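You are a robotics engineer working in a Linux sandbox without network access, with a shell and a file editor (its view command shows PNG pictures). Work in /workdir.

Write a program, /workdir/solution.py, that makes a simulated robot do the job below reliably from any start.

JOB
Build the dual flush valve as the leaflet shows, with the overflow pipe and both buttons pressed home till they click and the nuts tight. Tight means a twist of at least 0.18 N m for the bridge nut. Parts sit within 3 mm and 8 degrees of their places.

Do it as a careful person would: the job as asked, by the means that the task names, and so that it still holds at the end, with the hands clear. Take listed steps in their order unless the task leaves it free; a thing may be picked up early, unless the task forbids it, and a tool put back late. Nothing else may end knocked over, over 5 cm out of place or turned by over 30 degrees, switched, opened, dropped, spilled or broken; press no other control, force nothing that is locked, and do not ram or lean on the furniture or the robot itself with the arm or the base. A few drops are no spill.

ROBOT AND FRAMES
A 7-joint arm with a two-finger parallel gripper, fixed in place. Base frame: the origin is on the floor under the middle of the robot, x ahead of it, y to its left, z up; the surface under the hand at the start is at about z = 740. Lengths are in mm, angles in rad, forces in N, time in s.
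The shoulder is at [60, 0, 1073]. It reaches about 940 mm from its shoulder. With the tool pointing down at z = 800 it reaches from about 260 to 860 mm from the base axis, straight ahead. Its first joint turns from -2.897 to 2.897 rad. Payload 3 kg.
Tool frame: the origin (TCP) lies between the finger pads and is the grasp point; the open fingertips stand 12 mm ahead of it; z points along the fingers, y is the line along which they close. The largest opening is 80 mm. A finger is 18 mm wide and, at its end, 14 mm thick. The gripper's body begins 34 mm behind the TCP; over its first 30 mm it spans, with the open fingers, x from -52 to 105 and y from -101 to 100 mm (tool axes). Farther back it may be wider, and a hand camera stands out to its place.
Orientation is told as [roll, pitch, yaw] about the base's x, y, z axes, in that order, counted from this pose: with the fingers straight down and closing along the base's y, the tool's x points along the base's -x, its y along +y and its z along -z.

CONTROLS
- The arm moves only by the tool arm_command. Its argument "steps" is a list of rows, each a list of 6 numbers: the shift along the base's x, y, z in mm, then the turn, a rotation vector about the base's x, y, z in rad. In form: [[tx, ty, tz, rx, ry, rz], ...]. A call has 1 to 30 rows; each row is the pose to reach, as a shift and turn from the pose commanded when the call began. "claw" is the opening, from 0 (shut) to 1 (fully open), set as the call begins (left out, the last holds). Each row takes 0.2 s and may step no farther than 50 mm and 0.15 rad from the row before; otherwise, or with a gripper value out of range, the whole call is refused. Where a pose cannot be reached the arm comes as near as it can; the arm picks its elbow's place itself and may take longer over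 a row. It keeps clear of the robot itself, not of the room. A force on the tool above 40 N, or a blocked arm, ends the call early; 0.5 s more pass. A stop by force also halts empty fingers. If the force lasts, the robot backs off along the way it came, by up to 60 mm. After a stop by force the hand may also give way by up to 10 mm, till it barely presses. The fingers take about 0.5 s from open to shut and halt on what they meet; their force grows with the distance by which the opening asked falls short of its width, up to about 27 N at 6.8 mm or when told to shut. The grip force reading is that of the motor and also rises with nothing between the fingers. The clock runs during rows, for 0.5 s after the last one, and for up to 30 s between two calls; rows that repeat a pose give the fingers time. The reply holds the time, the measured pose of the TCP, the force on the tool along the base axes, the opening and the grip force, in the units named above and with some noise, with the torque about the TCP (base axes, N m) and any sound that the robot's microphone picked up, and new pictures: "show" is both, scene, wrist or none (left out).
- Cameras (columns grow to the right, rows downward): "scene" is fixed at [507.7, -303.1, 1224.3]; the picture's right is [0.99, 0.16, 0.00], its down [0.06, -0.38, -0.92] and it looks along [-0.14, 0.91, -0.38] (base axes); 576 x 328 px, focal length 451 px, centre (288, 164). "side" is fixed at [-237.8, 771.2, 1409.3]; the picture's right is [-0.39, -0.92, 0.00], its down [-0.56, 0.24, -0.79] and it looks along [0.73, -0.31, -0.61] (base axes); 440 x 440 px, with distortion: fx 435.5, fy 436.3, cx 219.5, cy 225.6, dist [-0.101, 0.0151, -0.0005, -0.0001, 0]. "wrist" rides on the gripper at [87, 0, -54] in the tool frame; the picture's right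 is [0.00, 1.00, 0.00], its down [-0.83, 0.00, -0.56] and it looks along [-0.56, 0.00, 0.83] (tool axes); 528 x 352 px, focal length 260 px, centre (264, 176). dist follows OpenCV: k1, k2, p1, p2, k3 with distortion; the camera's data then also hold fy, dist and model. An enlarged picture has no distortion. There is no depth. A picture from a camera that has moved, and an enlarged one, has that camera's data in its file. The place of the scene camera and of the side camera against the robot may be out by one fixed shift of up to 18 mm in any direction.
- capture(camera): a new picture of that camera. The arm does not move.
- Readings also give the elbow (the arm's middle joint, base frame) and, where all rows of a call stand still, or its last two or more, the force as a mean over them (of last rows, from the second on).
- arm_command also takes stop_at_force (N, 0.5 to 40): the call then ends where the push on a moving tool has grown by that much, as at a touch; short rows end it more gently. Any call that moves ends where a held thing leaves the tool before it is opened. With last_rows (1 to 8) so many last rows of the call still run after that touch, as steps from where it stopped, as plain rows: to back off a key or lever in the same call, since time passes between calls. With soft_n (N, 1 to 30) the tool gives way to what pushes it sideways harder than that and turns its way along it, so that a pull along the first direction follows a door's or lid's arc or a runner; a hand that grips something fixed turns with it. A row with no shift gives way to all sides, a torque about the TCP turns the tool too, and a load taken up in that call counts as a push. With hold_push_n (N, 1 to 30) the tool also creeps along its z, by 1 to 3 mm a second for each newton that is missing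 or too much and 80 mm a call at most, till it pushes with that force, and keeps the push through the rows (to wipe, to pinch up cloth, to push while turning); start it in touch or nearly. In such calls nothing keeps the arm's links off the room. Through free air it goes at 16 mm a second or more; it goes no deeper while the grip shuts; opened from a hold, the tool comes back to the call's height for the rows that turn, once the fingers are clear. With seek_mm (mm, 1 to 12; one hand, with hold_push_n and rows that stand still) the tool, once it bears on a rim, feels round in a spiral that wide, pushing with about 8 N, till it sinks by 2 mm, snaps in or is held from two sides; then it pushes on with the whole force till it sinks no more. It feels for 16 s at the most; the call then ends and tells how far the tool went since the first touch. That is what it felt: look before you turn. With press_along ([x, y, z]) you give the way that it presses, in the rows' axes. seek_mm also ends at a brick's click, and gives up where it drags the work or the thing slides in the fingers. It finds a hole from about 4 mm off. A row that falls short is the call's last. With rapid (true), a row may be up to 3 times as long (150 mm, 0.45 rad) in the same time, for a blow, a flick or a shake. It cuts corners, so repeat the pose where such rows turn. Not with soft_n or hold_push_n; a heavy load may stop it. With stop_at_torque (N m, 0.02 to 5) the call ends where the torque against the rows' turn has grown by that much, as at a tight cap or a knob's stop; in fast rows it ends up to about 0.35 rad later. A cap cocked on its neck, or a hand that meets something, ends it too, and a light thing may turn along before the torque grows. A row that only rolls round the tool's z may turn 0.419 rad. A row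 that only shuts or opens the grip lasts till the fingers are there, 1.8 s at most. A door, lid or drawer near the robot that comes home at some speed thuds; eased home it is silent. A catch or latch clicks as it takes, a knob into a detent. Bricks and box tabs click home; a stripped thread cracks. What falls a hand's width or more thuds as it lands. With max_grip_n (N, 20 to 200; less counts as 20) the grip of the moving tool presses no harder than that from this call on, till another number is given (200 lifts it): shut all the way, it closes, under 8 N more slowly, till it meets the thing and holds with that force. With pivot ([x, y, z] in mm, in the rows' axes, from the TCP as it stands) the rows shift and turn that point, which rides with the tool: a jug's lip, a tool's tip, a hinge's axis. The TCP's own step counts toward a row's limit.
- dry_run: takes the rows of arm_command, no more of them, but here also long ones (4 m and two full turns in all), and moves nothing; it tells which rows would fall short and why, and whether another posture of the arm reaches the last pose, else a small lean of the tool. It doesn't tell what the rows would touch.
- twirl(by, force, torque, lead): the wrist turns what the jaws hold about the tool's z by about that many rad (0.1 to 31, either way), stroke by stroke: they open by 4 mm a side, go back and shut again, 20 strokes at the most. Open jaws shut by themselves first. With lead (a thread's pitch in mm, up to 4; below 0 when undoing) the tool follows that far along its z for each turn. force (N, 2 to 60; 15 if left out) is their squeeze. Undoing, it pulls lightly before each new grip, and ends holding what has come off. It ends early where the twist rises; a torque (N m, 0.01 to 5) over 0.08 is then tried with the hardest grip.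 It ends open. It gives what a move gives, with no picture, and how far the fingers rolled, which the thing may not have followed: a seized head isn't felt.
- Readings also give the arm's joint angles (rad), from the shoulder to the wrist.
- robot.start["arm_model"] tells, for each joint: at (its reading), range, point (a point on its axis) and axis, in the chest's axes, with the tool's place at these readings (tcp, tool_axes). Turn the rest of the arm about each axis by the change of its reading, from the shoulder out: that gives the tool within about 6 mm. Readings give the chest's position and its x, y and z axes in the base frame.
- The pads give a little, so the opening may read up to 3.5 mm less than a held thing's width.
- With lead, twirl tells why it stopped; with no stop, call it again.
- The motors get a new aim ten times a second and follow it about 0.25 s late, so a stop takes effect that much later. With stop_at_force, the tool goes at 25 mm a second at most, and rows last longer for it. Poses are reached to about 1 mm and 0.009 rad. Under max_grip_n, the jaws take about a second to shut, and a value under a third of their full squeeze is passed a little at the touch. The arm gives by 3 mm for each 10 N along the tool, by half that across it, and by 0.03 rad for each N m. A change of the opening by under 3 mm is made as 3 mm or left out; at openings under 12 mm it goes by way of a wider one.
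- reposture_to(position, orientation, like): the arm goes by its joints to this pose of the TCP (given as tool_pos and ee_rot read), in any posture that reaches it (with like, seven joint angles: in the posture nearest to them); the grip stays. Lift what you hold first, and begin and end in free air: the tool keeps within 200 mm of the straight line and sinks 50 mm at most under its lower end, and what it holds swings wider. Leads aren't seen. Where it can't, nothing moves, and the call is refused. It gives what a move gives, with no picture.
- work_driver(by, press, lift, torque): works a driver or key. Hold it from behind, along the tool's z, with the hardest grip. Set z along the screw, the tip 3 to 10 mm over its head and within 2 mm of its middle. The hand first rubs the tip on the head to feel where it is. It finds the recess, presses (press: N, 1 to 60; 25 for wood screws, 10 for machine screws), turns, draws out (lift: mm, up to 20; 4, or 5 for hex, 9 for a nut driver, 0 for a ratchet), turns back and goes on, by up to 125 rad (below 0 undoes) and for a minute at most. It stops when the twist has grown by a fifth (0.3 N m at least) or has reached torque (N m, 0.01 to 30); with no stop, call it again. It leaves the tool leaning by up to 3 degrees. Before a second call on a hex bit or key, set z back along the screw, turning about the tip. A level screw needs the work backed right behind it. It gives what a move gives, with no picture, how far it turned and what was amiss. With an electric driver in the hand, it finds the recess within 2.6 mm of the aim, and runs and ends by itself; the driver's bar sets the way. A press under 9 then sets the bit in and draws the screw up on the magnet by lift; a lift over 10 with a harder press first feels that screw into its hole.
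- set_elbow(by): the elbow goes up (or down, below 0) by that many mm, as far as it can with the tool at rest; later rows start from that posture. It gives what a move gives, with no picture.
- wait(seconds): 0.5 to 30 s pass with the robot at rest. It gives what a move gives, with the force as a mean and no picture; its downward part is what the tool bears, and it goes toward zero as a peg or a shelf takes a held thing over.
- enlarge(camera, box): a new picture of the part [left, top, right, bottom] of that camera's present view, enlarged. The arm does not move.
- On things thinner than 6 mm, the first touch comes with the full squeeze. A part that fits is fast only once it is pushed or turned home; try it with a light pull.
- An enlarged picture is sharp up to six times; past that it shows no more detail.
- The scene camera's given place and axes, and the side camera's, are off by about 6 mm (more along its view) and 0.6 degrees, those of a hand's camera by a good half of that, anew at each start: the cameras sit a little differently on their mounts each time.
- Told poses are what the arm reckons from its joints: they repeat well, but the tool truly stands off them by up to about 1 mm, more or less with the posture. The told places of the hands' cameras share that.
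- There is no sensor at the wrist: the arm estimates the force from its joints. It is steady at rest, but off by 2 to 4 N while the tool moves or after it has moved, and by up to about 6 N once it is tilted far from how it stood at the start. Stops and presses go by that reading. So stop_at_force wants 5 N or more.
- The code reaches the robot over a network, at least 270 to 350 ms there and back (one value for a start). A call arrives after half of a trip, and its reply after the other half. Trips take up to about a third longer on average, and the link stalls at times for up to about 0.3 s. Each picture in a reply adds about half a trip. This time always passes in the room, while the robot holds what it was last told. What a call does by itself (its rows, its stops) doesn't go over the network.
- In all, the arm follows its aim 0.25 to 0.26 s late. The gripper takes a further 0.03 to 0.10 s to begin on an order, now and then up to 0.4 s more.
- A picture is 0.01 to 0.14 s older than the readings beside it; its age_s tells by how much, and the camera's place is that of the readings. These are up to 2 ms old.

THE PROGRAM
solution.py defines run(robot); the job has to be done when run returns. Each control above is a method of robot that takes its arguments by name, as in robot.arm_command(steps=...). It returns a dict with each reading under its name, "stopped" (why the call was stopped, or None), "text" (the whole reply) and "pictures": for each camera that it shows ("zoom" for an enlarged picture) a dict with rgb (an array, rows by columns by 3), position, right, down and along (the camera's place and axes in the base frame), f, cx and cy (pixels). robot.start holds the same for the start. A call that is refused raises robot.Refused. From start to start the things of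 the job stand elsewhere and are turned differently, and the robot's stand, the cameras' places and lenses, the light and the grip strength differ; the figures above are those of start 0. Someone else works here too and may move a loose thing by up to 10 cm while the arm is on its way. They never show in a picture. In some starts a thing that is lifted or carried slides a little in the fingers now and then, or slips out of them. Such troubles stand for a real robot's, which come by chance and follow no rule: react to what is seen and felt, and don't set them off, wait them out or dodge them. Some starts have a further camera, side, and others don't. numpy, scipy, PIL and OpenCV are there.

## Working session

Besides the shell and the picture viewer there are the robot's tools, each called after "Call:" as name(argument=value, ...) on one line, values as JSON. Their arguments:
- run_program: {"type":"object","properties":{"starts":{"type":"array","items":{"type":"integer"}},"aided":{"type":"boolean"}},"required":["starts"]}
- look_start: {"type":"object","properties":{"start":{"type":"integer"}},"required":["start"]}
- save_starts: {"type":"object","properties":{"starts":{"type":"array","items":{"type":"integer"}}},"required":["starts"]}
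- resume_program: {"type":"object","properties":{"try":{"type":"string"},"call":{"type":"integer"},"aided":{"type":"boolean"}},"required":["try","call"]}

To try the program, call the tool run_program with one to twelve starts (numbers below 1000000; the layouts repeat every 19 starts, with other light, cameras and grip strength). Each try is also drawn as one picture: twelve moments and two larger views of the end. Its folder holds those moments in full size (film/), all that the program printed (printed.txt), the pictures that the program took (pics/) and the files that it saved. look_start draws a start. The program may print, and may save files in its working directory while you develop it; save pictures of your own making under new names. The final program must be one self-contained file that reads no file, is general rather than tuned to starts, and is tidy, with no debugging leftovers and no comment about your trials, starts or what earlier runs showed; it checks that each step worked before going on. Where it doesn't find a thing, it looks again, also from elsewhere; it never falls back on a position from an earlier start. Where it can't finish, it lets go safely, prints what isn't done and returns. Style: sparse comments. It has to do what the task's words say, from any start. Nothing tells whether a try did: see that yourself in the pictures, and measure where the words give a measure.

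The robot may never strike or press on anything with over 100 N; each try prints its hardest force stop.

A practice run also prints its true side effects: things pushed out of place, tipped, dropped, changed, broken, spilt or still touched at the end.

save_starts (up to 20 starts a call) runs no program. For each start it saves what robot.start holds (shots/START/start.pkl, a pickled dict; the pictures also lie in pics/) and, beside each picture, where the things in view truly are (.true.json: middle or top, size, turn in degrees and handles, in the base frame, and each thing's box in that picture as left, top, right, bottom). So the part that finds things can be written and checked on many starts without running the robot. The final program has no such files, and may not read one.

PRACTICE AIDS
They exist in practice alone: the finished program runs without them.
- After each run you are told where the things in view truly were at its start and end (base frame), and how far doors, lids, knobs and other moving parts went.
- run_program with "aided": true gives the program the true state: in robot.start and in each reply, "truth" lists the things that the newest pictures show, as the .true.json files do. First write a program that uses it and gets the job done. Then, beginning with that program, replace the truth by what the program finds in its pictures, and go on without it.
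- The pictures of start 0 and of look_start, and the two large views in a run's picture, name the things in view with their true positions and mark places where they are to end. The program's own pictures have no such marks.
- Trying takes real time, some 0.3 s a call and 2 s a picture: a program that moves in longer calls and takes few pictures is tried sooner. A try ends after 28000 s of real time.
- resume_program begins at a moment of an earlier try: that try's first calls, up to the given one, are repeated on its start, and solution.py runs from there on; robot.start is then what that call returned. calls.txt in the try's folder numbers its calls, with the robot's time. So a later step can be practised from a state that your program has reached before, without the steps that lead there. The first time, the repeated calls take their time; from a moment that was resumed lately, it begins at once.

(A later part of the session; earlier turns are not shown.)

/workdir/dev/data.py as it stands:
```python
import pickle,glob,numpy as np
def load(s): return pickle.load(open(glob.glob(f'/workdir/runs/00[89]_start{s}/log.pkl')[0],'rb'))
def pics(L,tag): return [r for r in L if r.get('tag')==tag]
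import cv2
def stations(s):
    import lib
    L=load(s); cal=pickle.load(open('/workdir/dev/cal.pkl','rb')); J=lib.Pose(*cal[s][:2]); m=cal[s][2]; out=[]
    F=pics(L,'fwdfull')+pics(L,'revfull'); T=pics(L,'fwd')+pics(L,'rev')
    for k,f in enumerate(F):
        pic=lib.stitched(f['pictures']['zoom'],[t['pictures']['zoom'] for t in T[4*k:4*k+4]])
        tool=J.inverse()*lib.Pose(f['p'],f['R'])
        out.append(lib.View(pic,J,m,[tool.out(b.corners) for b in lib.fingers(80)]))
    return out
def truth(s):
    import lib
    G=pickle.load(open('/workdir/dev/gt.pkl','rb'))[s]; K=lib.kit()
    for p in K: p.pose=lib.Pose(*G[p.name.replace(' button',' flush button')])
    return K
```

```bash
cd /workdir/dev; cat p7_work.py; cat stress.py; cat d2.py dbg.py ed.py
```

```text
TIGHT, TIGHT_ENOUGH = 0.27, 0.21
SEATED = 3.0


@dataclass
class Load:
    """What the hand holds, how it was taken, and its pose in the tool's frame."""

    part: Part
    grasp: Grasp
    held: Pose

    def raised(self, tool, z):
        """The tool's pose with the part's foot at that height."""
        return tool.moved(Z * (z - (tool * self.held).p[2]))

    def lined_up(self, tool, place):
        """The tool's pose, changed as little as may be, that holds the part straight over the place."""
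        pose = tool * self.held
        fault = swing(pose.axis, Z)
        if not self.part.shape.round:
            fault += Z * np.arctan(np.tan(bearing(place.R[:, 0]) - bearing(pose.R[:, 0])))
        return tool.turned(fault, pose.p).moved(level(place.p - pose.p))


def in_hand(view, tool, body):
    """The held body as the view shows it, and the agreement. Between the pads it may sag and swing."""
    y = tool.R[:, 1]
    sag = unit((Z @ y) * y - Z)
    shifts = [np.r_[d, 0, 0, 0] for d in (1.5 * sag, 0.7 * y)]
    turns = [np.r_[np.cross(w, body.centre - tool.p), w] for w in (0.02 * y, 0.01 * np.cross(y, sag))]
    best = -1.0, body
    for pitch, drop in product((0, 0.1, -0.1, 0.2, -0.2), (0, 3, 6, -3, 9)):
        guess = Body(body.shape, body.pose.turned(y * pitch, tool.p).moved(sag * drop))
        fit = refine([view], guess, np.array(shifts + turns), (2, 1.2, 0.7, 0.4, 0.3))
        share = agreement(view, fit)[0] - 0.1 * bool(pitch or drop)
        best = max(best, (share, fit), key=lambda option: option[0])
        if best[0] > SURE and drop == 9:
            break
    return best


class Fitter:
    def __init__(self, robot):
        self.arm = Arm(robot)
        self.scene = Scene(self.arm)
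        self.load = None

    def build(self):
        self.scene.find_jig()
        self.scene.survey()
        for part in self.scene.parts:
            if part.shape is PIPE:
                self.look_ahead()
            self.fit(part)

    def look_ahead(self):
        """Moves awkward parts into the open before the valve grows in their way."""
        scene = self.scene
        for k, part in enumerate(scene.parts):
            if part.fitted or part.pose is None:
                continue
            later = plan(scene.room(part, seated=scene.parts[:k]), part, part.pose)
            now = None if later and later.direct else scene.grasp_for(part)
            if now and (later is None or now.cost < later.cost - 5):
                try:
                    self.move_aside(part)
                except Trouble as trouble:
                    self.recover(part, trouble)

    def fit(self, part):
        setbacks = 0
        for _ in range(16):
            try:
                self.secure(part) if part.fitted else self.bring(part)
            except Trouble as trouble:
                setbacks += 1
                if setbacks > 7:
                    raise
                self.recover(part, trouble)
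            if part.done:
                return
        raise Trouble(f"the {part.name} won't go home")

    def recover(self, part, trouble):
        print(f"Setback: {trouble}.")
        self.let_go()
        if not part.fitted:
            self.scene.survey()

    def bring(self, part):
        """Takes the part to its place, or else to where it can be taken better."""
        scene = self.scene
        scene.locate(part)
        if part.pose is None:
            # The stand is the one place left to look.
            part.fitted = True
            raise Trouble(f"the {part.name} is nowhere to be seen")
        grasp = scene.grasp_for(part)
        if grasp is None:
            return self.make_room(part)
        self.take(part, grasp)
        tool = fitting(scene.room(part), part, self.load.held) if grasp.direct else None
        self.set_down() if tool is None else self.put_on(tool)

    def make_room(self, part):
        scene = self.scene
        others = [other for other in scene.parts if other.pose is not None and not other.fitted and other is not part]
        for other in sorted(others, key=lambda other: norm(other.body.centre - part.body.centre))[:4]:
            if plan(scene.room(part, other), part, part.pose) and self.move_aside(other):
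                return
        raise Trouble(f"the fingers can't get at the {part.name}")

    def move_aside(self, part):
        """Returns whether the part could be taken."""
        self.scene.locate(part)
        grasp = part.pose and self.scene.grasp_for(part)
        if grasp is not None:
            self.take(part, grasp)
            self.set_down(aside=True)
        return grasp is not None

    def take(self, part, grasp):
        arm, scene = self.arm, self.scene
        arm.grip(grasp.width)
        scene.travel(grasp.before)
        views = [arm.look(part.body.centre, part.shape.reach + 12)]
        screens = scene.screens(part, views)
        body = refine(views, part.body, play((2, 2, 0.05)), (2, 1.2, 0.7, 0.5), screens)
        if belief(views, part, body, screens) < 0.3:
            raise Trouble(f"the {part.name} isn't where it was")
        grasp.tool = grasp.tool.moved(body.centre - part.body.centre)
        part.pose = body.pose
        arm.move(grasp.tool.moved(-22 * grasp.tool.axis), stride=15)
        arm.move(grasp.tool, stride=3, stop_at_force=8)
        if norm(arm.tool.p - grasp.tool.p) > 3:
            raise Trouble(f"the fingers met something by the {part.name}")
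        arm.grip(0)
        if abs(arm.width - grasp.girth + 1) > 3.5:
            raise Trouble(f"the fingers missed the {part.name}")
        self.load = Load(part, grasp, squared(part, arm.tool.inverse() * part.pose, grasp.girth))
        if arm.move(arm.aim.moved(30 * Z), stride=10):
            raise Trouble(f"the {part.name} didn't come along")
        self.sight_load()

    def holding(self):
        return self.load is not None and abs(self.arm.width - self.load.grasp.girth + 1) < 4

    def sight_load(self):
        arm, load = self.arm, self.load
        body = Body(load.part.shape, arm.tool * load.held)
        share, body = in_hand(arm.look(body.centre, body.shape.reach + 12), arm.tool, body)
        if share < 0.3 or not self.holding():
            raise Trouble(f"the {load.part.name} isn't in the fingers as it was")
        load.held = arm.tool.inverse() * body.pose

    def sight_place(self, part):
        """Where the part has to go, as seen from above it."""
        arm = self.arm
        carried = [Body(part.shape, arm.tool * self.load.held)] if self.load else []
        self.scene.track_stand([arm.look()], self.scene.fitted() + carried, False)
        if part.onto is None:
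            return part.place
        view = arm.look(level(part.place.p) + Z * part.tip, 40)
        screens = self.scene.fitted(part.onto) + carried
        seen = refine([view], part.onto.body, play((0.3, 0.3, 0.05), yaw=0.003), (1.5, 1.0, 0.6, 0.4), screens)
        return seen.pose * part.onto.seat.inverse() * part.seat

    def set_down(self, aside=False):
        load = self.load
        way = setting_down(self.scene.room(load.part), load.part, load.held, load.grasp.girth, aside)
        if way is None:
            raise Trouble(f"there is no place for the {load.part.name}")
        self.put_down(way[0])
        load.part.pose = way[1]

    def put_down(self, tool):
        arm, load = self.arm, self.load
        self.scene.travel(tool.moved(20 * Z), load.part, load.held)
        arm.move(tool.moved(-1.5 * Z), stride=2, stop_at_force=6)
        arm.unload()
        self.let_go(put_back=False)

    def let_go(self, put_back=True):
        """Opens the hand, after putting back what it still holds, and draws it clear."""
        arm, load = self.arm, self.load
        arm.pause()
        if put_back and load and not load.part.fitted:
            if self.holding():
                with suppress(Trouble):
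                    return self.put_down(load.grasp.tool)
            load.part.fitted = norm(level((arm.tool * load.held).p - load.part.place.p)) < 15
        self.load = None
        if arm.shut:
            arm.grip(arm.width + 9)
        arm.move(arm.aim.moved(40 * Z), stride=20)

    def put_on(self, tool):
        arm, load = self.arm, self.load
        part, clicks = load.part, arm.clicks
        for _ in range(3):
            self.scene.travel(load.raised(tool, part.tip + HOVER), part, load.held)
            self.sight_load()
            tool = load.lined_up(tool, self.sight_place(part))
            if self.enter(tool):
                break
        else:
            self.scene.travel(load.raised(tool, part.tip + HOVER), part, load.held)
            raise Trouble(f"the {part.name} doesn't go on")
        part.fitted, part.lift = True, part.proud
        # A short part has led the hand to where it goes in; a tall one has rather leant over.
        goal = arm.aim.moved(Z * min(0, tool.p[2] - arm.aim.p[2]) + level(tool.p - arm.aim.p) * part.grip / 100)
        if part.clicks:
            arm.push(goal.moved(-3 * Z), 27, till_click=True)
        elif part.shape is TUBE:
            arm.push(goal.moved(-2 * Z), 33)
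        elif part.shape is not NUT:
            arm.push(goal, 36 if part.shape is SEAL else 7)
        part.locked = part.clicks and arm.clicks > clicks
        if part.shape is SEAL:
            part.lift = (arm.tool * load.held).p[2] - part.seat.p[2]
        arm.unload()
        self.let_go()

    def enter(self, tool):
        """Starts the part on its guide; returns whether it is on."""
        arm, load = self.arm, self.load
        part = load.part
        goal = load.raised(tool, max(part.tip - 12, part.seat.p[2] + part.proud))
        force = 30 if part.shape is SEAL else 7
        arm.reach(load.raised(tool, part.tip + 4))
        if self.holding():
            arm.push(goal, force)
        if self.holding() and arm.tool.p[2] > goal.p[2] + 2.5:
            arm.unload()
            arm.seek(force)
        if not self.holding():
            raise Trouble(f"the {part.name} has left the fingers")
        return arm.tool.p[2] < goal.p[2] + 2.5

    def secure(self, part):
        """Looks at the part on the stand, and does what is still needed."""
        body = self.scene.find_on_stand(part)
        if body is None:
            part.fitted, part.pose = False, None
            raise Trouble(f"the {part.name} isn't on the stand")
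        part.lift = body.pose.p[2] - part.seat.p[2]
        started = body.pose.p[2] < part.tip - 3 and angle(body.pose.axis, Z) < 8 * DEG
        needs_lock = part.clicks or part.shape is NUT
        if started and (part.shape is SEAL or part.lift < SEATED and part.locked == needs_lock):
            part.done = True
            part.lift = 0.0
        elif started and part.shape is NUT:
            self.tighten(part)
        elif started and (part.clicks or part.shape is TUBE):
            self.press(part)
        else:
            part.fitted, part.pose = False, body.pose

    def hover_over(self, part, height, width):
        """Brings the empty hand over the fitted part; returns the tool's pose for that height above its foot."""
        arm, scene = self.arm, self.scene
        tool = from_above(scene.room(part), part.place.p + Z * height, width)
        arm.grip(width)
        scene.travel(tool.moved(Z * (part.lift + 35)))
        return tool.moved(level(self.sight_place(part).p - tool.p) + Z * part.lift)

    def press(self, part):
        """Presses the part home with the shut fingertips."""
        arm, clicks = self.arm, self.arm.clicks
        tool = self.hover_over(part, part.shape.hi[2] + 12, 0)
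        arm.reach(tool.moved(5 * Z))
        there = arm.push(tool.moved(-Z * (part.lift + 3)), 36, stride=2, till_click=True)
        part.locked = part.clicks and (arm.clicks > clicks or not there and part.lift < 1.8)
        arm.move(tool.moved(35 * Z))

    def tighten(self, part):
        arm = self.arm
        tool = self.hover_over(part, part.grip + 2, part.girth + 12)
        arm.reach(tool.moved(16 * Z))
        arm.move(tool, stride=3, stop_at_force=8)
        if norm(arm.tool.p - tool.p) > 3:
            raise Trouble(f"the fingers met something by the {part.name}")
        if part.locked:
            # It has seized above the bridge: undo it and start it again.
            arm.twirl(-5, TIGHT)
            part.locked = False
        down = part.seat.p[2] + part.grip + 3.5
        stops, misses = 0, 0
        while stops < 2 and misses < 8 and arm.tool.p[2] > down - 5:
            # A weak grip may slip short of the full torque.
            by = 2.5 if stops or misses > 3 else 6 if arm.tool.p[2] < down else 20
            tight = arm.twirl(by, TIGHT if misses < 4 else TIGHT_ENOUGH)
            stops, misses = stops + tight, misses + (not tight)
        part.locked = stops > 0
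        arm.move(arm.aim.moved(40 * Z), stride=20)


def run(robot):
    fitter = Fitter(robot)
    try:
        fitter.build()
    except (Trouble, robot.Refused) as trouble:
        print(f"Stopped: {trouble}.")
        with suppress(Trouble, robot.Refused):
            fitter.let_go()
    undone = [part.name for part in fitter.scene.parts if not part.done]
    print(f"Not in place: {', '.join(undone)}." if undone else "The valve is built.")
import sys,os,re; sys.path.insert(0,'/workdir/dev')
import dbg, lib
from lib import *
PLAN={76:dict(drop=(2,7,11)),82:dict(drop=(0,9,12)),86:dict(flip=(2,3)),90:dict(drop=(3,5,8,10)),91:dict(drop=(1,4,6)),
      89:dict(flip=(4,),drop=(7,11,12)),93:dict(hover=(2,5,7,9,11))}
def run(robot):
    robot=dbg.Spy(robot); dbg.trace(robot)
    m=re.search(r'start(\d+)',os.getcwd()); P={k:set(v) for k,v in PLAN.get(int(m[1]) if m else -1,{}).items()}
    lib.print('stress',P,os.getcwd())
    travel,again=Scene.travel,Scene.look_again
    def trav(sc,goal,carried=None,held=None):
        k=sc.parts.index(carried) if carried else -1; arm=sc.arm
        over=carried and norm(level((goal*held).p-carried.place.p))<10
        if over and k in P.get('drop',()):
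            P['drop'].remove(k)
            a,b,_=sc.room(carried).route(arm.aim,goal,arm.width,Body(carried.shape,held))
            arm.move(a); way=course(a,b,arm.shoulder); arm.move(way[len(way)//4])
            arm.move(way[min(len(way)-1,len(way)//4+3)],claw=min(1,(arm.width+6)/80)); arm.grip(0)
            raise Trouble('STRESS drop of '+carried.name)
        travel(sc,goal,carried,held)
        if over and k in P.get('hover',()):
            P['hover'].remove(k); arm.move(goal.moved(vec(2,1.5,0))); arm.grip(arm.width+8); arm.move(arm.aim.moved(15*Z))
            raise Trouble('STRESS hover drop of '+carried.name)
    def ag(sc,part):
        again(sc,part); k=sc.parts.index(part)
        if k in P.get('flip',()) and part.pose and len(sc.parts[k-1:k]) and sc.parts[k-1].done:
            P['flip'].remove(k); part.pose=end_for_end(part.body).pose; lib.print('STRESS flip',part.name)
    Scene.travel,Scene.look_again=trav,ag
    lib.run(robot)
from dbg import *
import sys
def offline(path, shoulder_base=(60,0,1073)):
    S=pickle.load(open(path,'rb'))
    class A: pass
    a=A(); a.frame=at(0,0,0); a.mount=np.zeros(6); a.shoulder=Pose(*S['frame']).into(shoulder_base); a.work_in=lambda f:None
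    sc=Scene(a); restore(sc,S); return sc
if __name__=='__main__':
    sc=offline('/workdir/runs/021_start6/state132.pkl'); show(sc); print(sc.arm.shoulder)
    p=sc.parts[1]; room=sc.room(p)
    import lib
    found=[]
    for e,h in holds(p,p.pose):
        g=judge(room,p,p.pose,e,h,np.inf,np.inf)
        if g and g.cost<RULED_OUT: found.append((g.cost,h,g))
    found.sort(key=lambda f:f[0])
    for c,h,g in found[:25]:
        held=g.tool.inverse()*p.pose
        print(round(c),(h[:3]/DEG).round(),h[3],may_fit(p,held),fitting(room,p,held) is not None)
"""Development wrapper: logs calls and saves overlays."""
import lib, pickle, time, cv2, numpy as np
from lib import *
np.set_printoptions(precision=2, suppress=True, linewidth=200)
class Spy:
    def __init__(s, robot): s.r=robot; s.start=robot.start; s.Refused=robot.Refused; s.n=0; s.loud=False; s.truth={}; s.t=0; s.take(robot.start)
    def take(s,r):
        s.t=r.get('t',s.t)
        for t in r.get('truth') or []: s.truth[t['name']]=t
    def __getattr__(s,name):
        def call(**kw):
            r=getattr(s.r,name)(**kw); s.n+=1; s.take(r)
            if name not in ('enlarge','capture','dry_run','twirl') or r.get('heard'):
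                known=('t','tool_pos','ee_rot','contact_force','ft_torque','width','finger_force','joint angles','elbow','joints allow a turn about the tool\'s z of','chest position','chest axes','stops so far')
                extra=[l for l in r['text'].split('\n') if l.split(':')[0] not in known]
                if s.loud or extra and not all(e.startswith(('mean force','fingers rolled','strokes')) for e in extra) or r.get('stopped'):
                    print('  #%d %s'%(s.n,name),[k for k in kw if k!='steps'],'F',r['contact_force'],'w',r['width'],[e[:200] if 'as much as was asked' not in e else e[:17] for e in extra])
            return r
        return call
def overlay(view,bodies,name):
    im=cv2.resize(view.rgb[...,::-1].copy(),None,fx=1,fy=1)
    for b,col in zip(bodies,[(0,0,255),(0,255,0),(255,0,255),(0,255,255)]*9):
        for u,v in view.outline(b)[1]:
            if 0<=u<im.shape[1]-1 and 0<=v<im.shape[0]-1: im[int(round(v)),int(round(u))]=col
    cv2.imwrite(name,im)
def state(scene):
    a=scene.arm
    return dict(valve=(VALVE.pose.p,VALVE.pose.R),frame=(a.frame.p,a.frame.R),mount=a.mount.copy(),white=a.white,fixed=scene.fixed_points,leaf=(scene.fixed[2].pose.p,scene.fixed[2].pose.R),parts=[(None if p.pose is None else (p.pose.p,p.pose.R),p.fitted) for p in scene.parts],more=[(p.lift,p.locked,p.done) for p in scene.parts],surveys=scene.surveys)
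def restore(scene,S):
    a=scene.arm; a.work_in(Pose(*S['frame'])); a.mount[:]=S['mount']; a.white=S['white']; VALVE.pose=Pose(*S['valve']) if 'valve' in S else ORIGIN; scene.fixed_points=S['fixed']; scene.fixed.append(Body(LEAFLET,Pose(*S['leaf'])))
    for p,(pose,f) in zip(scene.parts,S['parts']): p.pose=pose and Pose(*pose); p.fitted=p.done=f
    for p,m in zip(scene.parts,S.get('more',())): p.lift,p.locked,p.done=m
    scene.surveys=S.get('surveys',1)
def show(scene):
    for p in scene.parts: print('  ',p.name,None if p.pose is None else (p.body.centre.round(1),round(angle(p.pose.axis,Z)/DEG)))

def resume(robot,path):
    """A Fitter in the state saved at path."""
    robot=Spy(robot); r=dict(robot.wait(seconds=0.5)); r['arm_model']={'point':[[60.,0,0]]}; robot.start=r
    f=Fitter(robot); restore(f.scene,pickle.load(open(path,'rb'))); robot.n+=int(path.split('state')[1][:-4]); return robot,f

def hooks(f):
    arm=f.arm; sc=f.scene; f.kept=[]
    def dbg(tag,view,part,seen,*a):
        print(tag,*[np.array(x) for x in a]); overlay(view,[seen],'%s%d_%d.png'%(tag,sc.parts.index(part),f.robot.n))
    def keep(tag,view,part,body):
        f.kept.append(dict(tag=tag,n=f.robot.n,k=sc.parts.index(part),view={k:v for k,v in view.__dict__.items() if k!='cache'},pose=(body.pose.p,body.pose.R),tool=(arm.tool.p,arm.tool.R),width=arm.width,valve=(VALVE.pose.p,VALVE.pose.R)))
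    f.dbg=dbg; f.keep=keep
def thaw(d):
    v=View.__new__(View); v.__dict__.update(d); v.cache={}; return v

def trace(robot):
    """Logs the library's steps to log.txt; keeps views and states."""
    import builtins, os
    out=open('log.txt','w',buffering=1); t0=time.time(); L=dict(views=[],states={},marks=[])
    def log(*a): builtins.print(*a,file=out)
    globals()['print']=log
    def both(*a): builtins.print(*a); log(*a)
    lib.print=both
    def wrap(owner,name,before=None,after=None):
        f=getattr(owner,name)
        def g(*a,**k):
            if before: before(*a,**k)
            r=f(*a,**k)
            if after: after(r,*a,**k)
            return r
        setattr(owner,name,g)
    def head(tag):
        def h(f,*a,**k):
            log('== %s %s #%d t%.0f real%.0f'%(tag,getattr(a[0],'name','') if a else '',robot.n,robot.t,time.time()-t0))
            sc=getattr(f,'scene',f)
            if len(sc.fixed)>2 and tag in('bring','secure','survey'): pickle.dump(state(sc),open('state%d.pkl'%robot.n,'wb'))
        return h
    for n in 'bring secure press tighten make_room set_down move_aside'.split(): wrap(Fitter,n,head(n))
    wrap(Scene,'survey',head('survey'),lambda r,sc:log('  missing',[p.name for p in sc.parts if not p.fitted and p.pose is None],'tilted',[(p.name,round(angle(p.pose.axis,Z)/DEG)) for p in sc.parts if not p.fitted and p.pose and p.pose.axis[2]<.999]))
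    wrap(Scene,'find_jig',None,lambda r,sc:log('jig',sc.arm.frame.p,sc.arm.mount))
    wrap(Scene,'look_again',None,lambda r,sc,p:log('  again',p.name,p.pose and (p.body.centre.round(1),round(angle(p.pose.axis,Z)/DEG))))
    wrap(Fitter,'take',lambda f,p,g:log('  take lean%.0f pitch%.0f cost%.0f w%.0f'%(angle(g.tool.axis,-Z)/DEG,angle(g.tool.axis,-p.pose.axis)/DEG,g.cost,g.width),g.direct))
    wrap(lib,'in_hand',None,lambda r,v,t,b:log('  held %.2f'%r[0],(r[1].pose.p-b.pose.p)@t.R,(r[1].pose.axis-b.pose.axis)@t.R))
    wrap(Scene,'track_stand',None,lambda r,sc,v,s,w:log('  stand',np.round([agreement(x,Body(STAND,VALVE.pose),s)[0] for x in v],2),VALVE.pose.p[:2],'%.3f'%bearing(VALVE.pose.R[:,0])))
    wrap(lib,'on_guide',None,lambda r,v,p,s:log('  guide %.2f'%r[0],r[1].pose.p-p.place.p,'tilt %.0f'%(angle(r[1].pose.axis,Z)/DEG)))
    wrap(Arm,'push',None,lambda r,a,g,f,**k:log('  push',f,r,a.tool.p-g.p,a.force))
    wrap(Arm,'seek',None,lambda r,a,f:log('  seek',a.tool.p))
    wrap(Arm,'twirl',None,lambda r,a,by,tq:log('  twirl',by,tq,r,a.tool.p,a.reply.get('fingers rolled'),a.reply.get('strokes'),'' if r else a.reply['stopped']))
    wrap(lib,'identify',None,lambda r,v,p,seed,*a:r[0]>.3 and log('    id',p.name,[x.n for x in v] if len(v)<5 else 'pan','%.2f'%r[0],r[1].centre.round(),round(angle(r[1].pose.axis,Z)/DEG)))
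    def kept(v,a,pic):
        v.n=robot.n
        d={k:x for k,x in v.__dict__.items() if k not in('cache','rgb','free')}; d.update(n=robot.n,tool=(a.tool.p,a.tool.R),width=a.width,rgb=cv2.imencode('.png',v.rgb)[1],free=cv2.imencode('.png',v.free)[1]); pickle.dump(d,vf); vf.flush()
    vf=open('views.pkl','wb'); wrap(Arm,'view',None,kept)
def views_of(run):
    out={}
    with open(run+'/views.pkl','rb') as f:
        while True:
            try: d=pickle.load(f)
            except EOFError: return out
            d['rgb']=cv2.imdecode(d['rgb'],-1); d['free']=cv2.imdecode(d['free'],-1); out[d['n']]=thaw(d)
def marked(view,body,screens=(),k=3):
    """Crop with the edge points coloured by support."""
    P,uv,n,w=view.outline(body); limit=max(1.0,.4*view.scale(body.centre)); off,st=view.match(uv,n,int(limit+1.5)); good=np.minimum(2.5*st,1)*(abs(off)<limit)
    g=view.rgb[...,::-1].astype(float); im=cv2.resize((g*140/g.mean()).clip(0,255).astype(np.uint8),None,fx=k,fy=k,interpolation=cv2.INTER_CUBIC)
    for (u,v),q,ww in zip((uv+.5)*k-.5,good,w): cv2.circle(im,(int(round(u)),int(round(v))),1,(0,int(255*q),int(255*(1-q))),-1)
    lo=((uv.min(0)-15)*k).clip(0).astype(int); hi=((uv.max(0)+15)*k).astype(int); return im[lo[1]:hi[1],lo[0]:hi[0]]
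def side(ims,name='/workdir/v1.png'):
    h=max(i.shape[0] for i in ims); cv2.imwrite(name,np.hstack([cv2.copyMakeBorder(i,0,h-i.shape[0],0,4,0) for i in ims]))
def sub(f,*pairs):
    s=open(f).read()
    for a,b in zip(pairs[::2],pairs[1::2]):
        assert a in s,(f,a); s=s.replace(a,b)
    open(f,'w').write(s)
```

```bash
cd /workdir/runs; ls -d 030*; for s in 76 89 93 82; do echo "== $s"; ls 030_start$s | tr '\n' ' '; echo; tail -25 030_start$s/log.txt | cut -c1-170; done
```

```text
030_start76
030_start82
030_start86
030_start87
030_start89
030_start90
030_start91
030_start93
== 76
calls.txt film film.png log.txt pics printed.txt solution.py state1000.pkl state1009.pkl state1054.pkl state1074.pkl state1117.pkl state1125.pkl state113.pkl state1170.pkl state1179.pkl state1224.pkl state1233.pkl state1279.pkl state158.pkl state167.pkl state230.pkl state239.pkl state261.pkl state281.pkl state330.pkl state372.pkl state380.pkl state424.pkl state432.pkl state472.pkl state481.pkl state516.pkl state525.pkl state544.pkl state590.pkl state632.pkl state639.pkl state661.pkl state717.pkl state747.pkl state767.pkl state775.pkl state806.pkl state828.pkl state835.pkl state853.pkl state897.pkl state917.pkl views.pkl 
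== survey  #1125 t2097 real3909
  stand [0.76 0.84 0.73 0.57 0.3  0.  ] [-0.32 -0.08] -0.002
  missing [] tilted [('green push rod', 91), ('blue push rod', 90)]
== bring green push rod #1170 t2145 real3947
    id green push rod [1173, 1177] 0.51 [99. 54.  7.] 88
  again green push rod (array([111.6,  41.8,   7.6]), 90)
== make_room green push rod #1177 t2163 real4065
Setback: the fingers can't get at the green push rod.
== survey  #1179 t2197 real4383
  stand [0.76 0.77 0.72 0.52 0.59 0.47] [-0.24 -0.21] -0.006
  missing [] tilted [('green push rod', 90), ('blue push rod', 90)]
== bring green push rod #1224 t2241 real4422
    id green push rod [1227, 1231] 0.49 [98. 54.  8.] 89
  again green push rod (array([111.5,  41.7,   8. ]), 91)
== make_room green push rod #1231 t2260 real4522
Setback: the fingers can't get at the green push rod.
== survey  #1233 t2294 real4796
  stand [0.72 0.79 0.63 0.46 0.67 0.51] [-0.04 -0.15] -0.006
  missing [] tilted [('green push rod', 91), ('blue push rod', 90)]
== bring green push rod #1279 t2341 real4835
    id green push rod [1282, 1285] 0.49 [98. 54.  7.] 90
  again green push rod (array([111.5,  41.6,   7.4]), 90)
== make_room green push rod #1285 t2360 real4928
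Stopped: the fingers can't get at the green push rod.
Not in place: green push rod, blue push rod, small button, large button.
== 89
calls.txt film film.png log.txt pics printed.txt solution.py state1015.pkl state1024.pkl state1070.pkl state1078.pkl state1125.pkl state1133.pkl state1183.pkl state129.pkl state175.pkl state182.pkl state201.pkl state218.pkl state274.pkl state297.pkl state318.pkl state376.pkl state385.pkl state426.pkl state435.pkl state481.pkl state490.pkl state512.pkl state533.pkl state573.pkl state581.pkl state606.pkl state669.pkl state703.pkl state711.pkl state744.pkl state751.pkl state772.pkl state853.pkl state863.pkl state905.pkl state914.pkl state960.pkl state969.pkl views.pkl 
  stand [0.81 0.66 0.64 0.51 0.63 0.57] [0.5  1.19] 0.001
  missing [] tilted [('left bridge nut', 178), ('right bridge nut', 3)]
== bring left bridge nut #1070 t1666 real2185
    id left bridge nut [1073, 1076] 0.61 [106.  69.   7.] 178
  again left bridge nut (array([106. ,  69.3,   7.2]), 178)
== make_room left bridge nut #1076 t1683 real2216
Setback: the fingers can't get at the left bridge nut.
== survey  #1078 t1716 real2310
  stand [0.69 0.78 0.82 0.57 0.64 0.  ] [0.48 1.1 ] 0.002
  missing [] tilted [('left bridge nut', 178), ('right bridge nut', 3)]
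== bring left bridge nut #1125 t1759 real2362
    id left bridge nut [1128, 1131] 0.56 [106.  69.   7.] 178
  again left bridge nut (array([105.8,  69.5,   7.1]), 178)
== make_room left bridge nut #1131 t1774 real2394
Setback: the fingers can't get at the left bridge nut.
== survey  #1133 t1808 real2494
  stand [0.79 0.71 0.74 0.52 0.57 0.65] [0.29 1.16] 0.004
  again small button (array([291.8,  36.4,   7.3]), 0)
  missing [] tilted [('left bridge nut', 178), ('right bridge nut', 3)]
== bring left bridge nut #1183 t1864 real2555
    id left bridge nut [1185, 1188] 0.60 [106.  69.   7.] 178
  again left bridge nut (array([105.9,  69.4,   7.3]), 178)
== make_room left bridge nut #1188 t1874 real2584
Stopped: the fingers can't get at the left bridge nut.
Not in place: left bridge nut, right bridge nut, green push rod, blue push rod, small button, large button.
== 93
calls.txt film film.png log.txt pics printed.txt solution.py state130.pkl state138.pkl state194.pkl state202.pkl state224.pkl state245.pkl state291.pkl state338.pkl state386.pkl state406.pkl state451.pkl state499.pkl state545.pkl state566.pkl state612.pkl state657.pkl state704.pkl state86.pkl views.pkl 
  stand [0.74 0.79 0.77] [0.11 0.04] 0.000
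  guide 0.02 [-0.31 -0.16 49.19] tilt 0
  stand [0.75 0.79 0.77 0.76] [0.09 0.08] 0.001
  guide 0.02 [-0.29 -0.07 49.15] tilt 0
Setback: the ballast ring isn't on the stand.
== survey  #566 t721 real765
  stand [0.72 0.75 0.74 0.6  0.69 0.72] [ 0.05 -0.06] -0.001
  missing ['ballast ring'] tilted [('right bridge nut', 20)]
== bring ballast ring #612 t763 real803
== survey  #612 t763 real803
  stand [0.81 0.81 0.83 0.66 0.62 0.  ] [-0.17  0.01] 0.001
  missing ['ballast ring'] tilted [('right bridge nut', 20)]
== survey  #657 t810 real840
  stand [0.83 0.75 0.82 0.64 0.72 0.78] [-0.17  0.16] -0.000
  missing ['ballast ring'] tilted [('right bridge nut', 20)]
Setback: the ballast ring is nowhere to be seen.
== secure ballast ring #704 t867 real881
  stand [0.69 0.72] [0.16 0.22] -0.001
  guide 0.01 [-0.17 -0.99 73.02] tilt 2
  stand [0.65 0.75 0.81] [0.07 0.28] -0.000
  guide 0.02 [-0.06  0.17 48.73] tilt 0
  stand [0.63 0.76 0.81 0.8 ] [0.05 0.24] 0.000
  guide 0.02 [-0.13  0.28 51.74] tilt 0
Stopped: the ballast ring isn't on the stand.
Not in place: ballast ring, large float, small float, overflow pipe, valve bridge, left bridge nut, right bridge nut, green push rod, blue push rod, small button, large b
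== 82
calls.txt film film.png log.txt pics printed.txt solution.py state1017.pkl state1037.pkl state1046.pkl state1075.pkl state1098.pkl state1106.pkl state1128.pkl state1183.pkl state121.pkl state1220.pkl state1229.pkl state1267.pkl state1275.pkl state1286.pkl state1342.pkl state1377.pkl state1385.pkl state1406.pkl state141.pkl state1423.pkl state1474.pkl state1507.pkl state192.pkl state201.pkl state246.pkl state255.pkl state301.pkl state310.pkl state354.pkl state364.pkl state409.pkl state418.pkl state461.pkl state485.pkl state530.pkl state539.pkl state597.pkl state604.pkl state646.pkl state654.pkl state699.pkl state707.pkl state747.pkl state756.pkl state775.pkl state823.pkl state862.pkl state871.pkl state890.pkl state938.pkl state97.pkl state975.pkl state983.pkl views.pkl 
  guide 0.09 [-0.19 -2.41  4.15] tilt 6
  stand [0.83 0.79 0.75] [ 0.15 -0.52] 0.004
  guide 0.09 [-4.61 -2.4   4.89] tilt 15
  stand [0.82 0.81 0.76 0.77] [ 0.19 -0.49] 0.003
  guide 0.08 [ 0.22 -0.01 10.96] tilt 0
Setback: the large button isn't on the stand.
== survey  #1423 t2612 real5072
  stand [0.77 0.84 0.84 0.53 0.4  0.  ] [ 0.61 -0.58] 0.004
    id large button pan 0.62 [92.  7. 15.] 36
    id large button [1471, 1474] 0.82 [92.  7. 15.] 35
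  missing [] tilted [('large button', 35)]
== bring large button #1474 t2676 real5127
    id large button [1477, 1479] 0.81 [91.  7. 14.] 35
  again large button (array([91.4,  7.1, 14.3]), 35)
  take lean27 pitch8 cost70 w39 True
  held 0.83 [-0.23  0.23 -0.22] [0.01 0.01 0.  ]
  held 0.80 [0.03 0.67 0.07] [-0.  0. -0.]
  stand [0.76] [-0.01 -0.37] 0.004
  push 7 True [ 0.39  0.05 -0.3 ] [-0.99  0.56  2.5 ]
  #1503 arm_command [] F [-0.4, 2.4, 18.4] w 29.1 ['heard: snap']
  push 27 True [-0.1   0.24  3.37] [-1.99  1.41 18.4 ]
== secure large button #1507 t2728 real5205
  stand [0.82 0.82] [ 0.24 -0.55] 0.005
  guide 0.76 [0.56 1.47 0.7 ] tilt 1
The valve is built.
```

View /workdir/runs/030_start76/film.png

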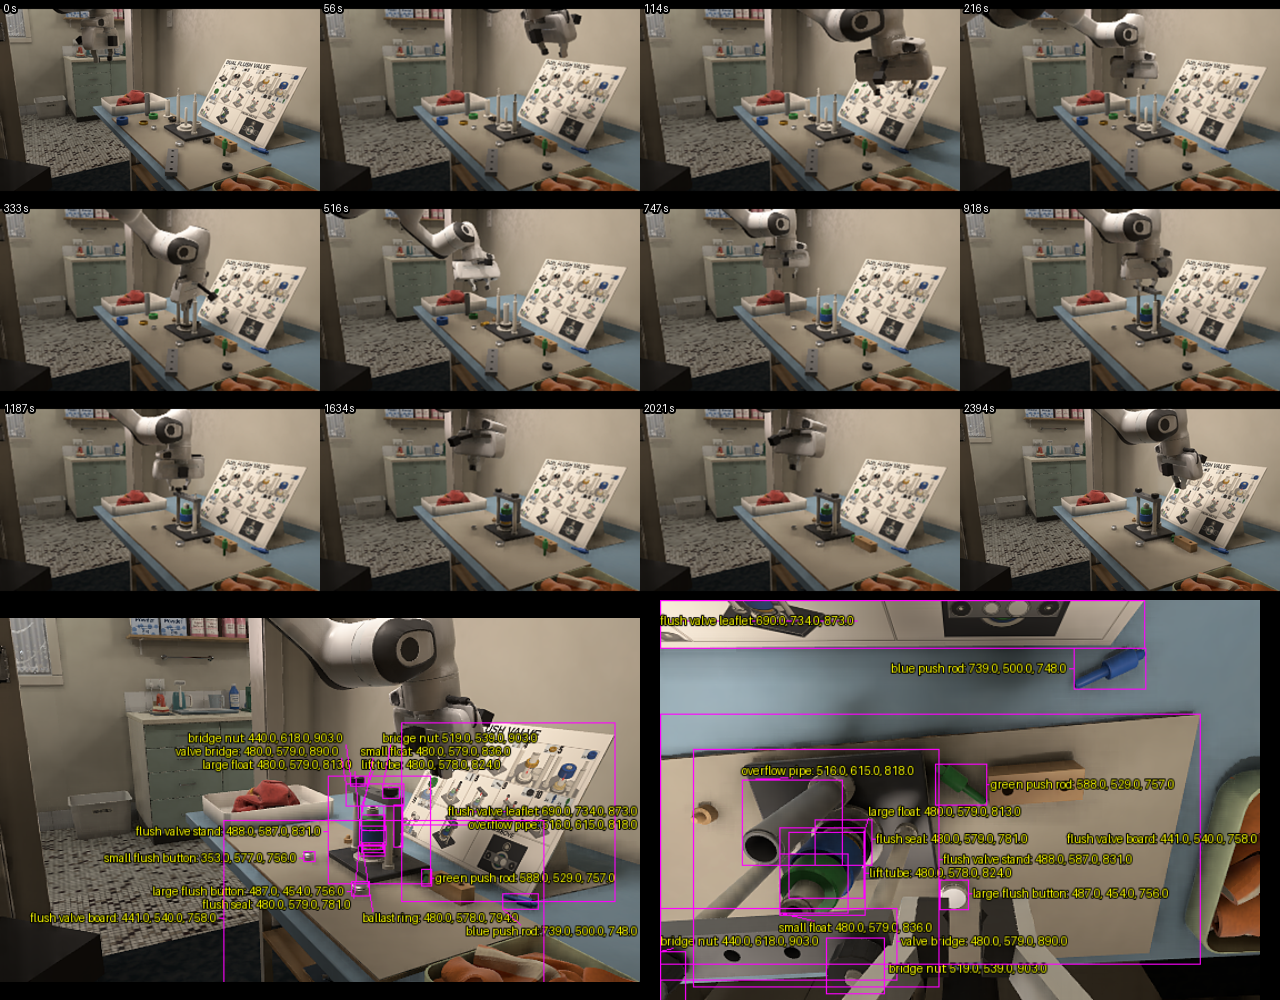

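```bash
cd /workdir/runs; for d in 025* 026* 027* 030*; do [ -f $d/log.txt ] || continue; echo "== $d: $(grep -c Setback $d/log.txt) setbacks; $(tail -1 $d/log.txt | cut -c1-40)"; grep -B3 "Setback" $d/log.txt | grep -E "Setback|left the tool|thud" | grep -v "can't get at" | cut -c1-200 | head -12; done
```

```text
== 025_start1: 3 setbacks; Not in place: lift tube, ballast ring, l
Setback: the lift tube is nowhere to be seen.
Setback: the lift tube isn't on the stand.
Setback: the lift tube is nowhere to be seen.
== 025_start12: 0 setbacks; The valve is built.
== 025_start3: 0 setbacks; The valve is built.
== 025_start5: 0 setbacks; The valve is built.
== 026_start57: 0 setbacks;     id small button pan 0.53 [-88. -91. 
== 026_start58: 0 setbacks;     id overflow pipe pan 0.70 [-275.  -3
== 026_start59: 0 setbacks;     id overflow pipe pan 0.65 [-275.  -3
== 026_start61: 8 setbacks; Not in place: blue push rod, small butto
Setback: the large float isn't where it was.
Setback: the stand doesn't show where it was.
Setback: the stand doesn't show where it was.
Setback: the stand doesn't show where it was.
Setback: the stand doesn't show where it was.
Setback: the stand doesn't show where it was.
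Setback: the stand doesn't show where it was.
Setback: the stand doesn't show where it was.
== 026_start64: 0 setbacks; The valve is built.
== 026_start66: 0 setbacks;     id right bridge nut [74, 77] 0.66 [ 
== 026_start68: 0 setbacks;     id left bridge nut pan 0.72 [134.  8
== 026_start70: 2 setbacks; The valve is built.
Setback: the valve bridge isn't where it was.
  #574 arm_command [] F [-1.2, -1.9, -1.1] w 0.0 ['heard: thud', 'stopped in row 4: the held thing left the tool; the commanded pose is now the measured one']
Setback: the arm stopped on its way: stopped in row 4: the held thing left the tool; the commanded pose is now the measured one.
== 026_start72: 0 setbacks;     id right bridge nut pan 0.71 [114.  
== 026_start73: 0 setbacks; The valve is built.
== 026_start74: 0 setbacks; The valve is built.
== 026_start75: 6 setbacks; The valve is built.
Setback: the stand doesn't show where it was.
Setback: the stand doesn't show where it was.
Setback: the stand doesn't show where it was.
Setback: the stand doesn't show where it was.
Setback: the stand doesn't show where it was.
Setback: the stand doesn't show where it was.
== 027_start77: 1 setbacks; The valve is built.
Setback: the lift tube isn't in the fingers as it was.
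== 027_start78: 0 setbacks; The valve is built.
== 027_start80: 2 setbacks; The valve is built.
  #249 arm_command [] F [2.1, -0.7, 0.4] w 0.0 ['heard: thud', 'stopped in row 4: the held thing left the tool; the commanded pose is now the measured one']
Setback: the arm stopped on its way: stopped in row 4: the held thing left the tool; the commanded pose is now the measured one.
Setback: the large float isn't where it was.
== 027_start85: 1 setbacks; The valve is built.
  #221 arm_command [] F [0.5, -0.3, 0.4] w 0.0 ['stopped in row 12: the held thing left the tool; the commanded pose is now the measured one']
Setback: the arm stopped on its way: stopped in row 12: the held thing left the tool; the commanded pose is now the measured one.
== 027_start87: 12 setbacks; Not in place: right bridge nut, green pu
Setback: the overflow pipe isn't in the fingers as it was.
  #438 arm_command [] F [-2.8, -0.9, -1.4] w 0.0 ['stopped in row 8: the held thing left the tool; the commanded pose is now the measured one']
Setback: the arm stopped on its way: stopped in row 8: the held thing left the tool; the commanded pose is now the measured one.
Setback: the overflow pipe isn't on the stand.
Setback: the valve bridge isn't in the fingers as it was.
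Setback: the valve bridge isn't in the fingers as it was.
== 030_start76: 11 setbacks; Not in place: green push rod, blue push 
  #257 arm_command ['claw'] F [-2.4, -0.8, -1.7] w 42.3 ['heard: thud']
Setback: STRESS drop of ballast ring.
Setback: the ballast ring isn't on the stand.
  #541 arm_command [] F [-1.3, -0.4, -0.9] w 0.0 ['heard: thud', 'stopped in row 4: the held thing left the tool; the commanded pose is now the measured one']
Setback: the arm stopped on its way: stopped in row 4: the held thing left the tool; the commanded pose is now the measured one.
  #657 arm_command ['claw'] F [-0.3, -1.9, -3.3] w 33.1 ['heard: thud']
Setback: STRESS drop of left bridge nut.
  #850 arm_command [] F [0.2, -0.1, -1.6] w 0.0 ['stopped in row 4: the held thing left the tool; the commanded pose is now the measured one']
Setback: the arm stopped on its way: stopped in row 4: the held thing left the tool; the commanded pose is now the measured one.
  #914 arm_command [] F [-1.0, -2.6, -2.9] w 0.0 ['heard: thud', 'stopped in row 4: the held thing left the tool; the commanded pose is now the measured one']
Setback: the arm stopped on its way: stopped in row 4: the held thing left the tool; the commanded pose is now the measured one.
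== 030_start82: 13 setbacks; The valve is built.
  #117 arm_command ['claw'] F [0.5, -0.6, 0.6] w 56.1 ['heard: thud']
Setback: STRESS drop of flush seal.
Setback: the flush seal isn't on the stand.
  #772 arm_command [] F [1.3, -1.0, 1.3] w 0.0 ['stopped in row 5: the held thing left the tool; the commanded pose is now the measured one']
Setback: the arm stopped on its way: stopped in row 5: the held thing left the tool; the commanded pose is now the measured one.
  #887 arm_command [] F [0.9, 1.7, 0.6] w 0.0 ['heard: thud', 'stopped in row 3: the held thing left the tool; the commanded pose is now the measured one']
Setback: the arm stopped on its way: stopped in row 3: the held thing left the tool; the commanded pose is now the measured one.
  #1124 arm_command ['claw'] F [1.0, -0.1, 3.6] w 21.1 ['heard: thud']
Setback: STRESS drop of green push rod.
Setback: the small button isn't where it was.
  #1402 arm_command ['claw'] F [-0.9, 1.3, 3.0] w 34.4 ['heard: thud']
Setback: STRESS drop of large button.
== 030_start86: 2 setbacks; The valve is built.
  #197 arm_command [] F [1.8, -1.5, 0.1] w 0.0 ['stopped in row 4: the held thing left the tool; the commanded pose is now the measured one']
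Setback: the lift tube didn't come along.
== 030_start87: 0 setbacks; The valve is built.
== 030_start89: 10 setbacks; Not in place: left bridge nut, right bri
  #198 arm_command [] F [-1.1, 1.8, 0.2] w 0.0 ['heard: thud', 'stopped in row 6: the held thing left the tool; the commanded pose is now the measured one']
Setback: the arm stopped on its way: stopped in row 6: the held thing left the tool; the commanded pose is now the measured one.
Setback: the lift tube isn't on the stand.
Setback: the overflow pipe isn't in the fingers as it was.
  #768 arm_command ['claw'] F [-0.8, 0.1, 0.4] w 32.9 ['heard: thud']
Setback: STRESS drop of left bridge nut.
== 030_start90: 5 setbacks; The valve is built.
Setback: the lift tube isn't where it was.
  #368 arm_command ['claw'] F [0.9, 0.6, 0.3] w 54.9 ['heard: thud']
Setback: STRESS drop of large float.
Setback: STRESS drop of overflow pipe.
  #747 arm_command ['claw'] F [0.2, -2.2, -0.3] w 33.0 ['heard: thud']
Setback: STRESS drop of right bridge nut.
  #922 arm_command ['claw'] F [0.4, -0.8, 0.5] w 21.0 ['heard: thud']
Setback: STRESS drop of blue push rod.
== 030_start91: 6 setbacks; The valve is built.
  #218 arm_command ['claw'] F [2.1, 0.5, 0.5] w 27.3 ['heard: thud']
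Setback: STRESS drop of lift tube.
Setback: the lift tube isn't on the stand.
Setback: the ballast ring isn't where it was.
  #543 arm_command ['claw'] F [-0.4, 0.9, 1.2] w 47.2 ['heard: thud']
Setback: STRESS drop of small float.
Setback: the small float isn't on the stand.
  #723 arm_command ['claw'] F [-0.1, -0.1, 1.4] w 37.0 ['heard: thud']
Setback: STRESS drop of valve bridge.
== 030_start93: 7 setbacks; Not in place: ballast ring, large float,
Setback: STRESS hover drop of ballast ring.
Setback: the ballast ring isn't on the stand.
Setback: the ballast ring is nowhere to be seen.
Setback: the ballast ring isn't on the stand.
Setback: the ballast ring is nowhere to be seen.
Setback: the ballast ring isn't on the stand.
Setback: the ballast ring is nowhere to be seen.
```

```bash
cd /workdir/dev; nproc; free -m; cat par.sh g0.py; ps aux | grep -v grep | grep -E "python|mem" | head; df -h /workdir | tail -1
```

```text
2
               total        used        free      shared  buff/cache   available
Mem:            3984         332        3713          13         124        3651
Swap:              0           0           0
export OMP_NUM_THREADS=1 OPENBLAS_NUM_THREADS=1
(timeout 540 python3 $1 0 2 4 6 8 10 12 14 16 18 > /tmp/a.txt 2>&1 & timeout 540 python3 $1 1 3 5 7 9 11 13 15 17 > /tmp/b.txt 2>&1; wait); sort -n -s /tmp/a.txt /tmp/b.txt
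from lib import *
from data import *
import time,sys
cal=pickle.load(open('cal.pkl','rb')); LF=pickle.load(open('leaf.pkl','rb'))
for s in map(int,sys.argv[1:]):
    K=truth(s); sh=Pose(*cal[s][:2]).into([60,0,1073]); leaf=Pose(*LF[s]).moved(3*Z); t0=time.time(); line=[]
    for p in K:
        room=Room(sh,FIXTURE,STAND_SKIN,KEEP_OUT[(KEEP_OUT[:,0]<0)|(KEEP_OUT[:,1]<45)],leaf.out(LEAFLET_SKIN),*[q.body.points for q in K if q is not p]); txt=p.name.split()[0][0]+p.name.split()[-1][:3]+':'; pose=p.pose
        if pose.axis[2]>.999 and p.shape is not SEAL: pose=Pose(vec(*pose.p[:2],0 if pose.p[2]>-4 else -9),pose.R)
        for n in range(4):
            g=plan(room,p,pose)
            if not g: txt+='FAIL'; break
            held=g.tool.inverse()*pose; sl=angle(held.axis,-Z)
            txt+='[l%.0f p%.0f g%.0f c%.0f%s]'%(angle(g.tool.axis,-Z)/DEG,sl/DEG,room.gap(g.tool,g.width),g.cost,' ax'*bool(g.girth!=p.girth)) if sl>.05 or g.cost>45 or txt[-1]!=':' else ''
            if fitting(room,p,held): break
            r=setting_down(room,p,held,g.girth)
            if not r: txt+='NOSET'; break
            tool,pose=r
            txt+='>(%.0f,%.0f l%.0f t%.0f)'%(*pose.p[:2],angle(tool.axis,-Z)/DEG,angle((tool*held).axis,Z)/DEG)
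        p.pose=p.place; p.fitted=True
        if txt[-1]!=':': line.append(txt)
    print('%2d'%s,'%2.0fs'%(time.time()-t0),*line,flush=True)
/dev/vda        252G  6.7G   75G   9% /
```

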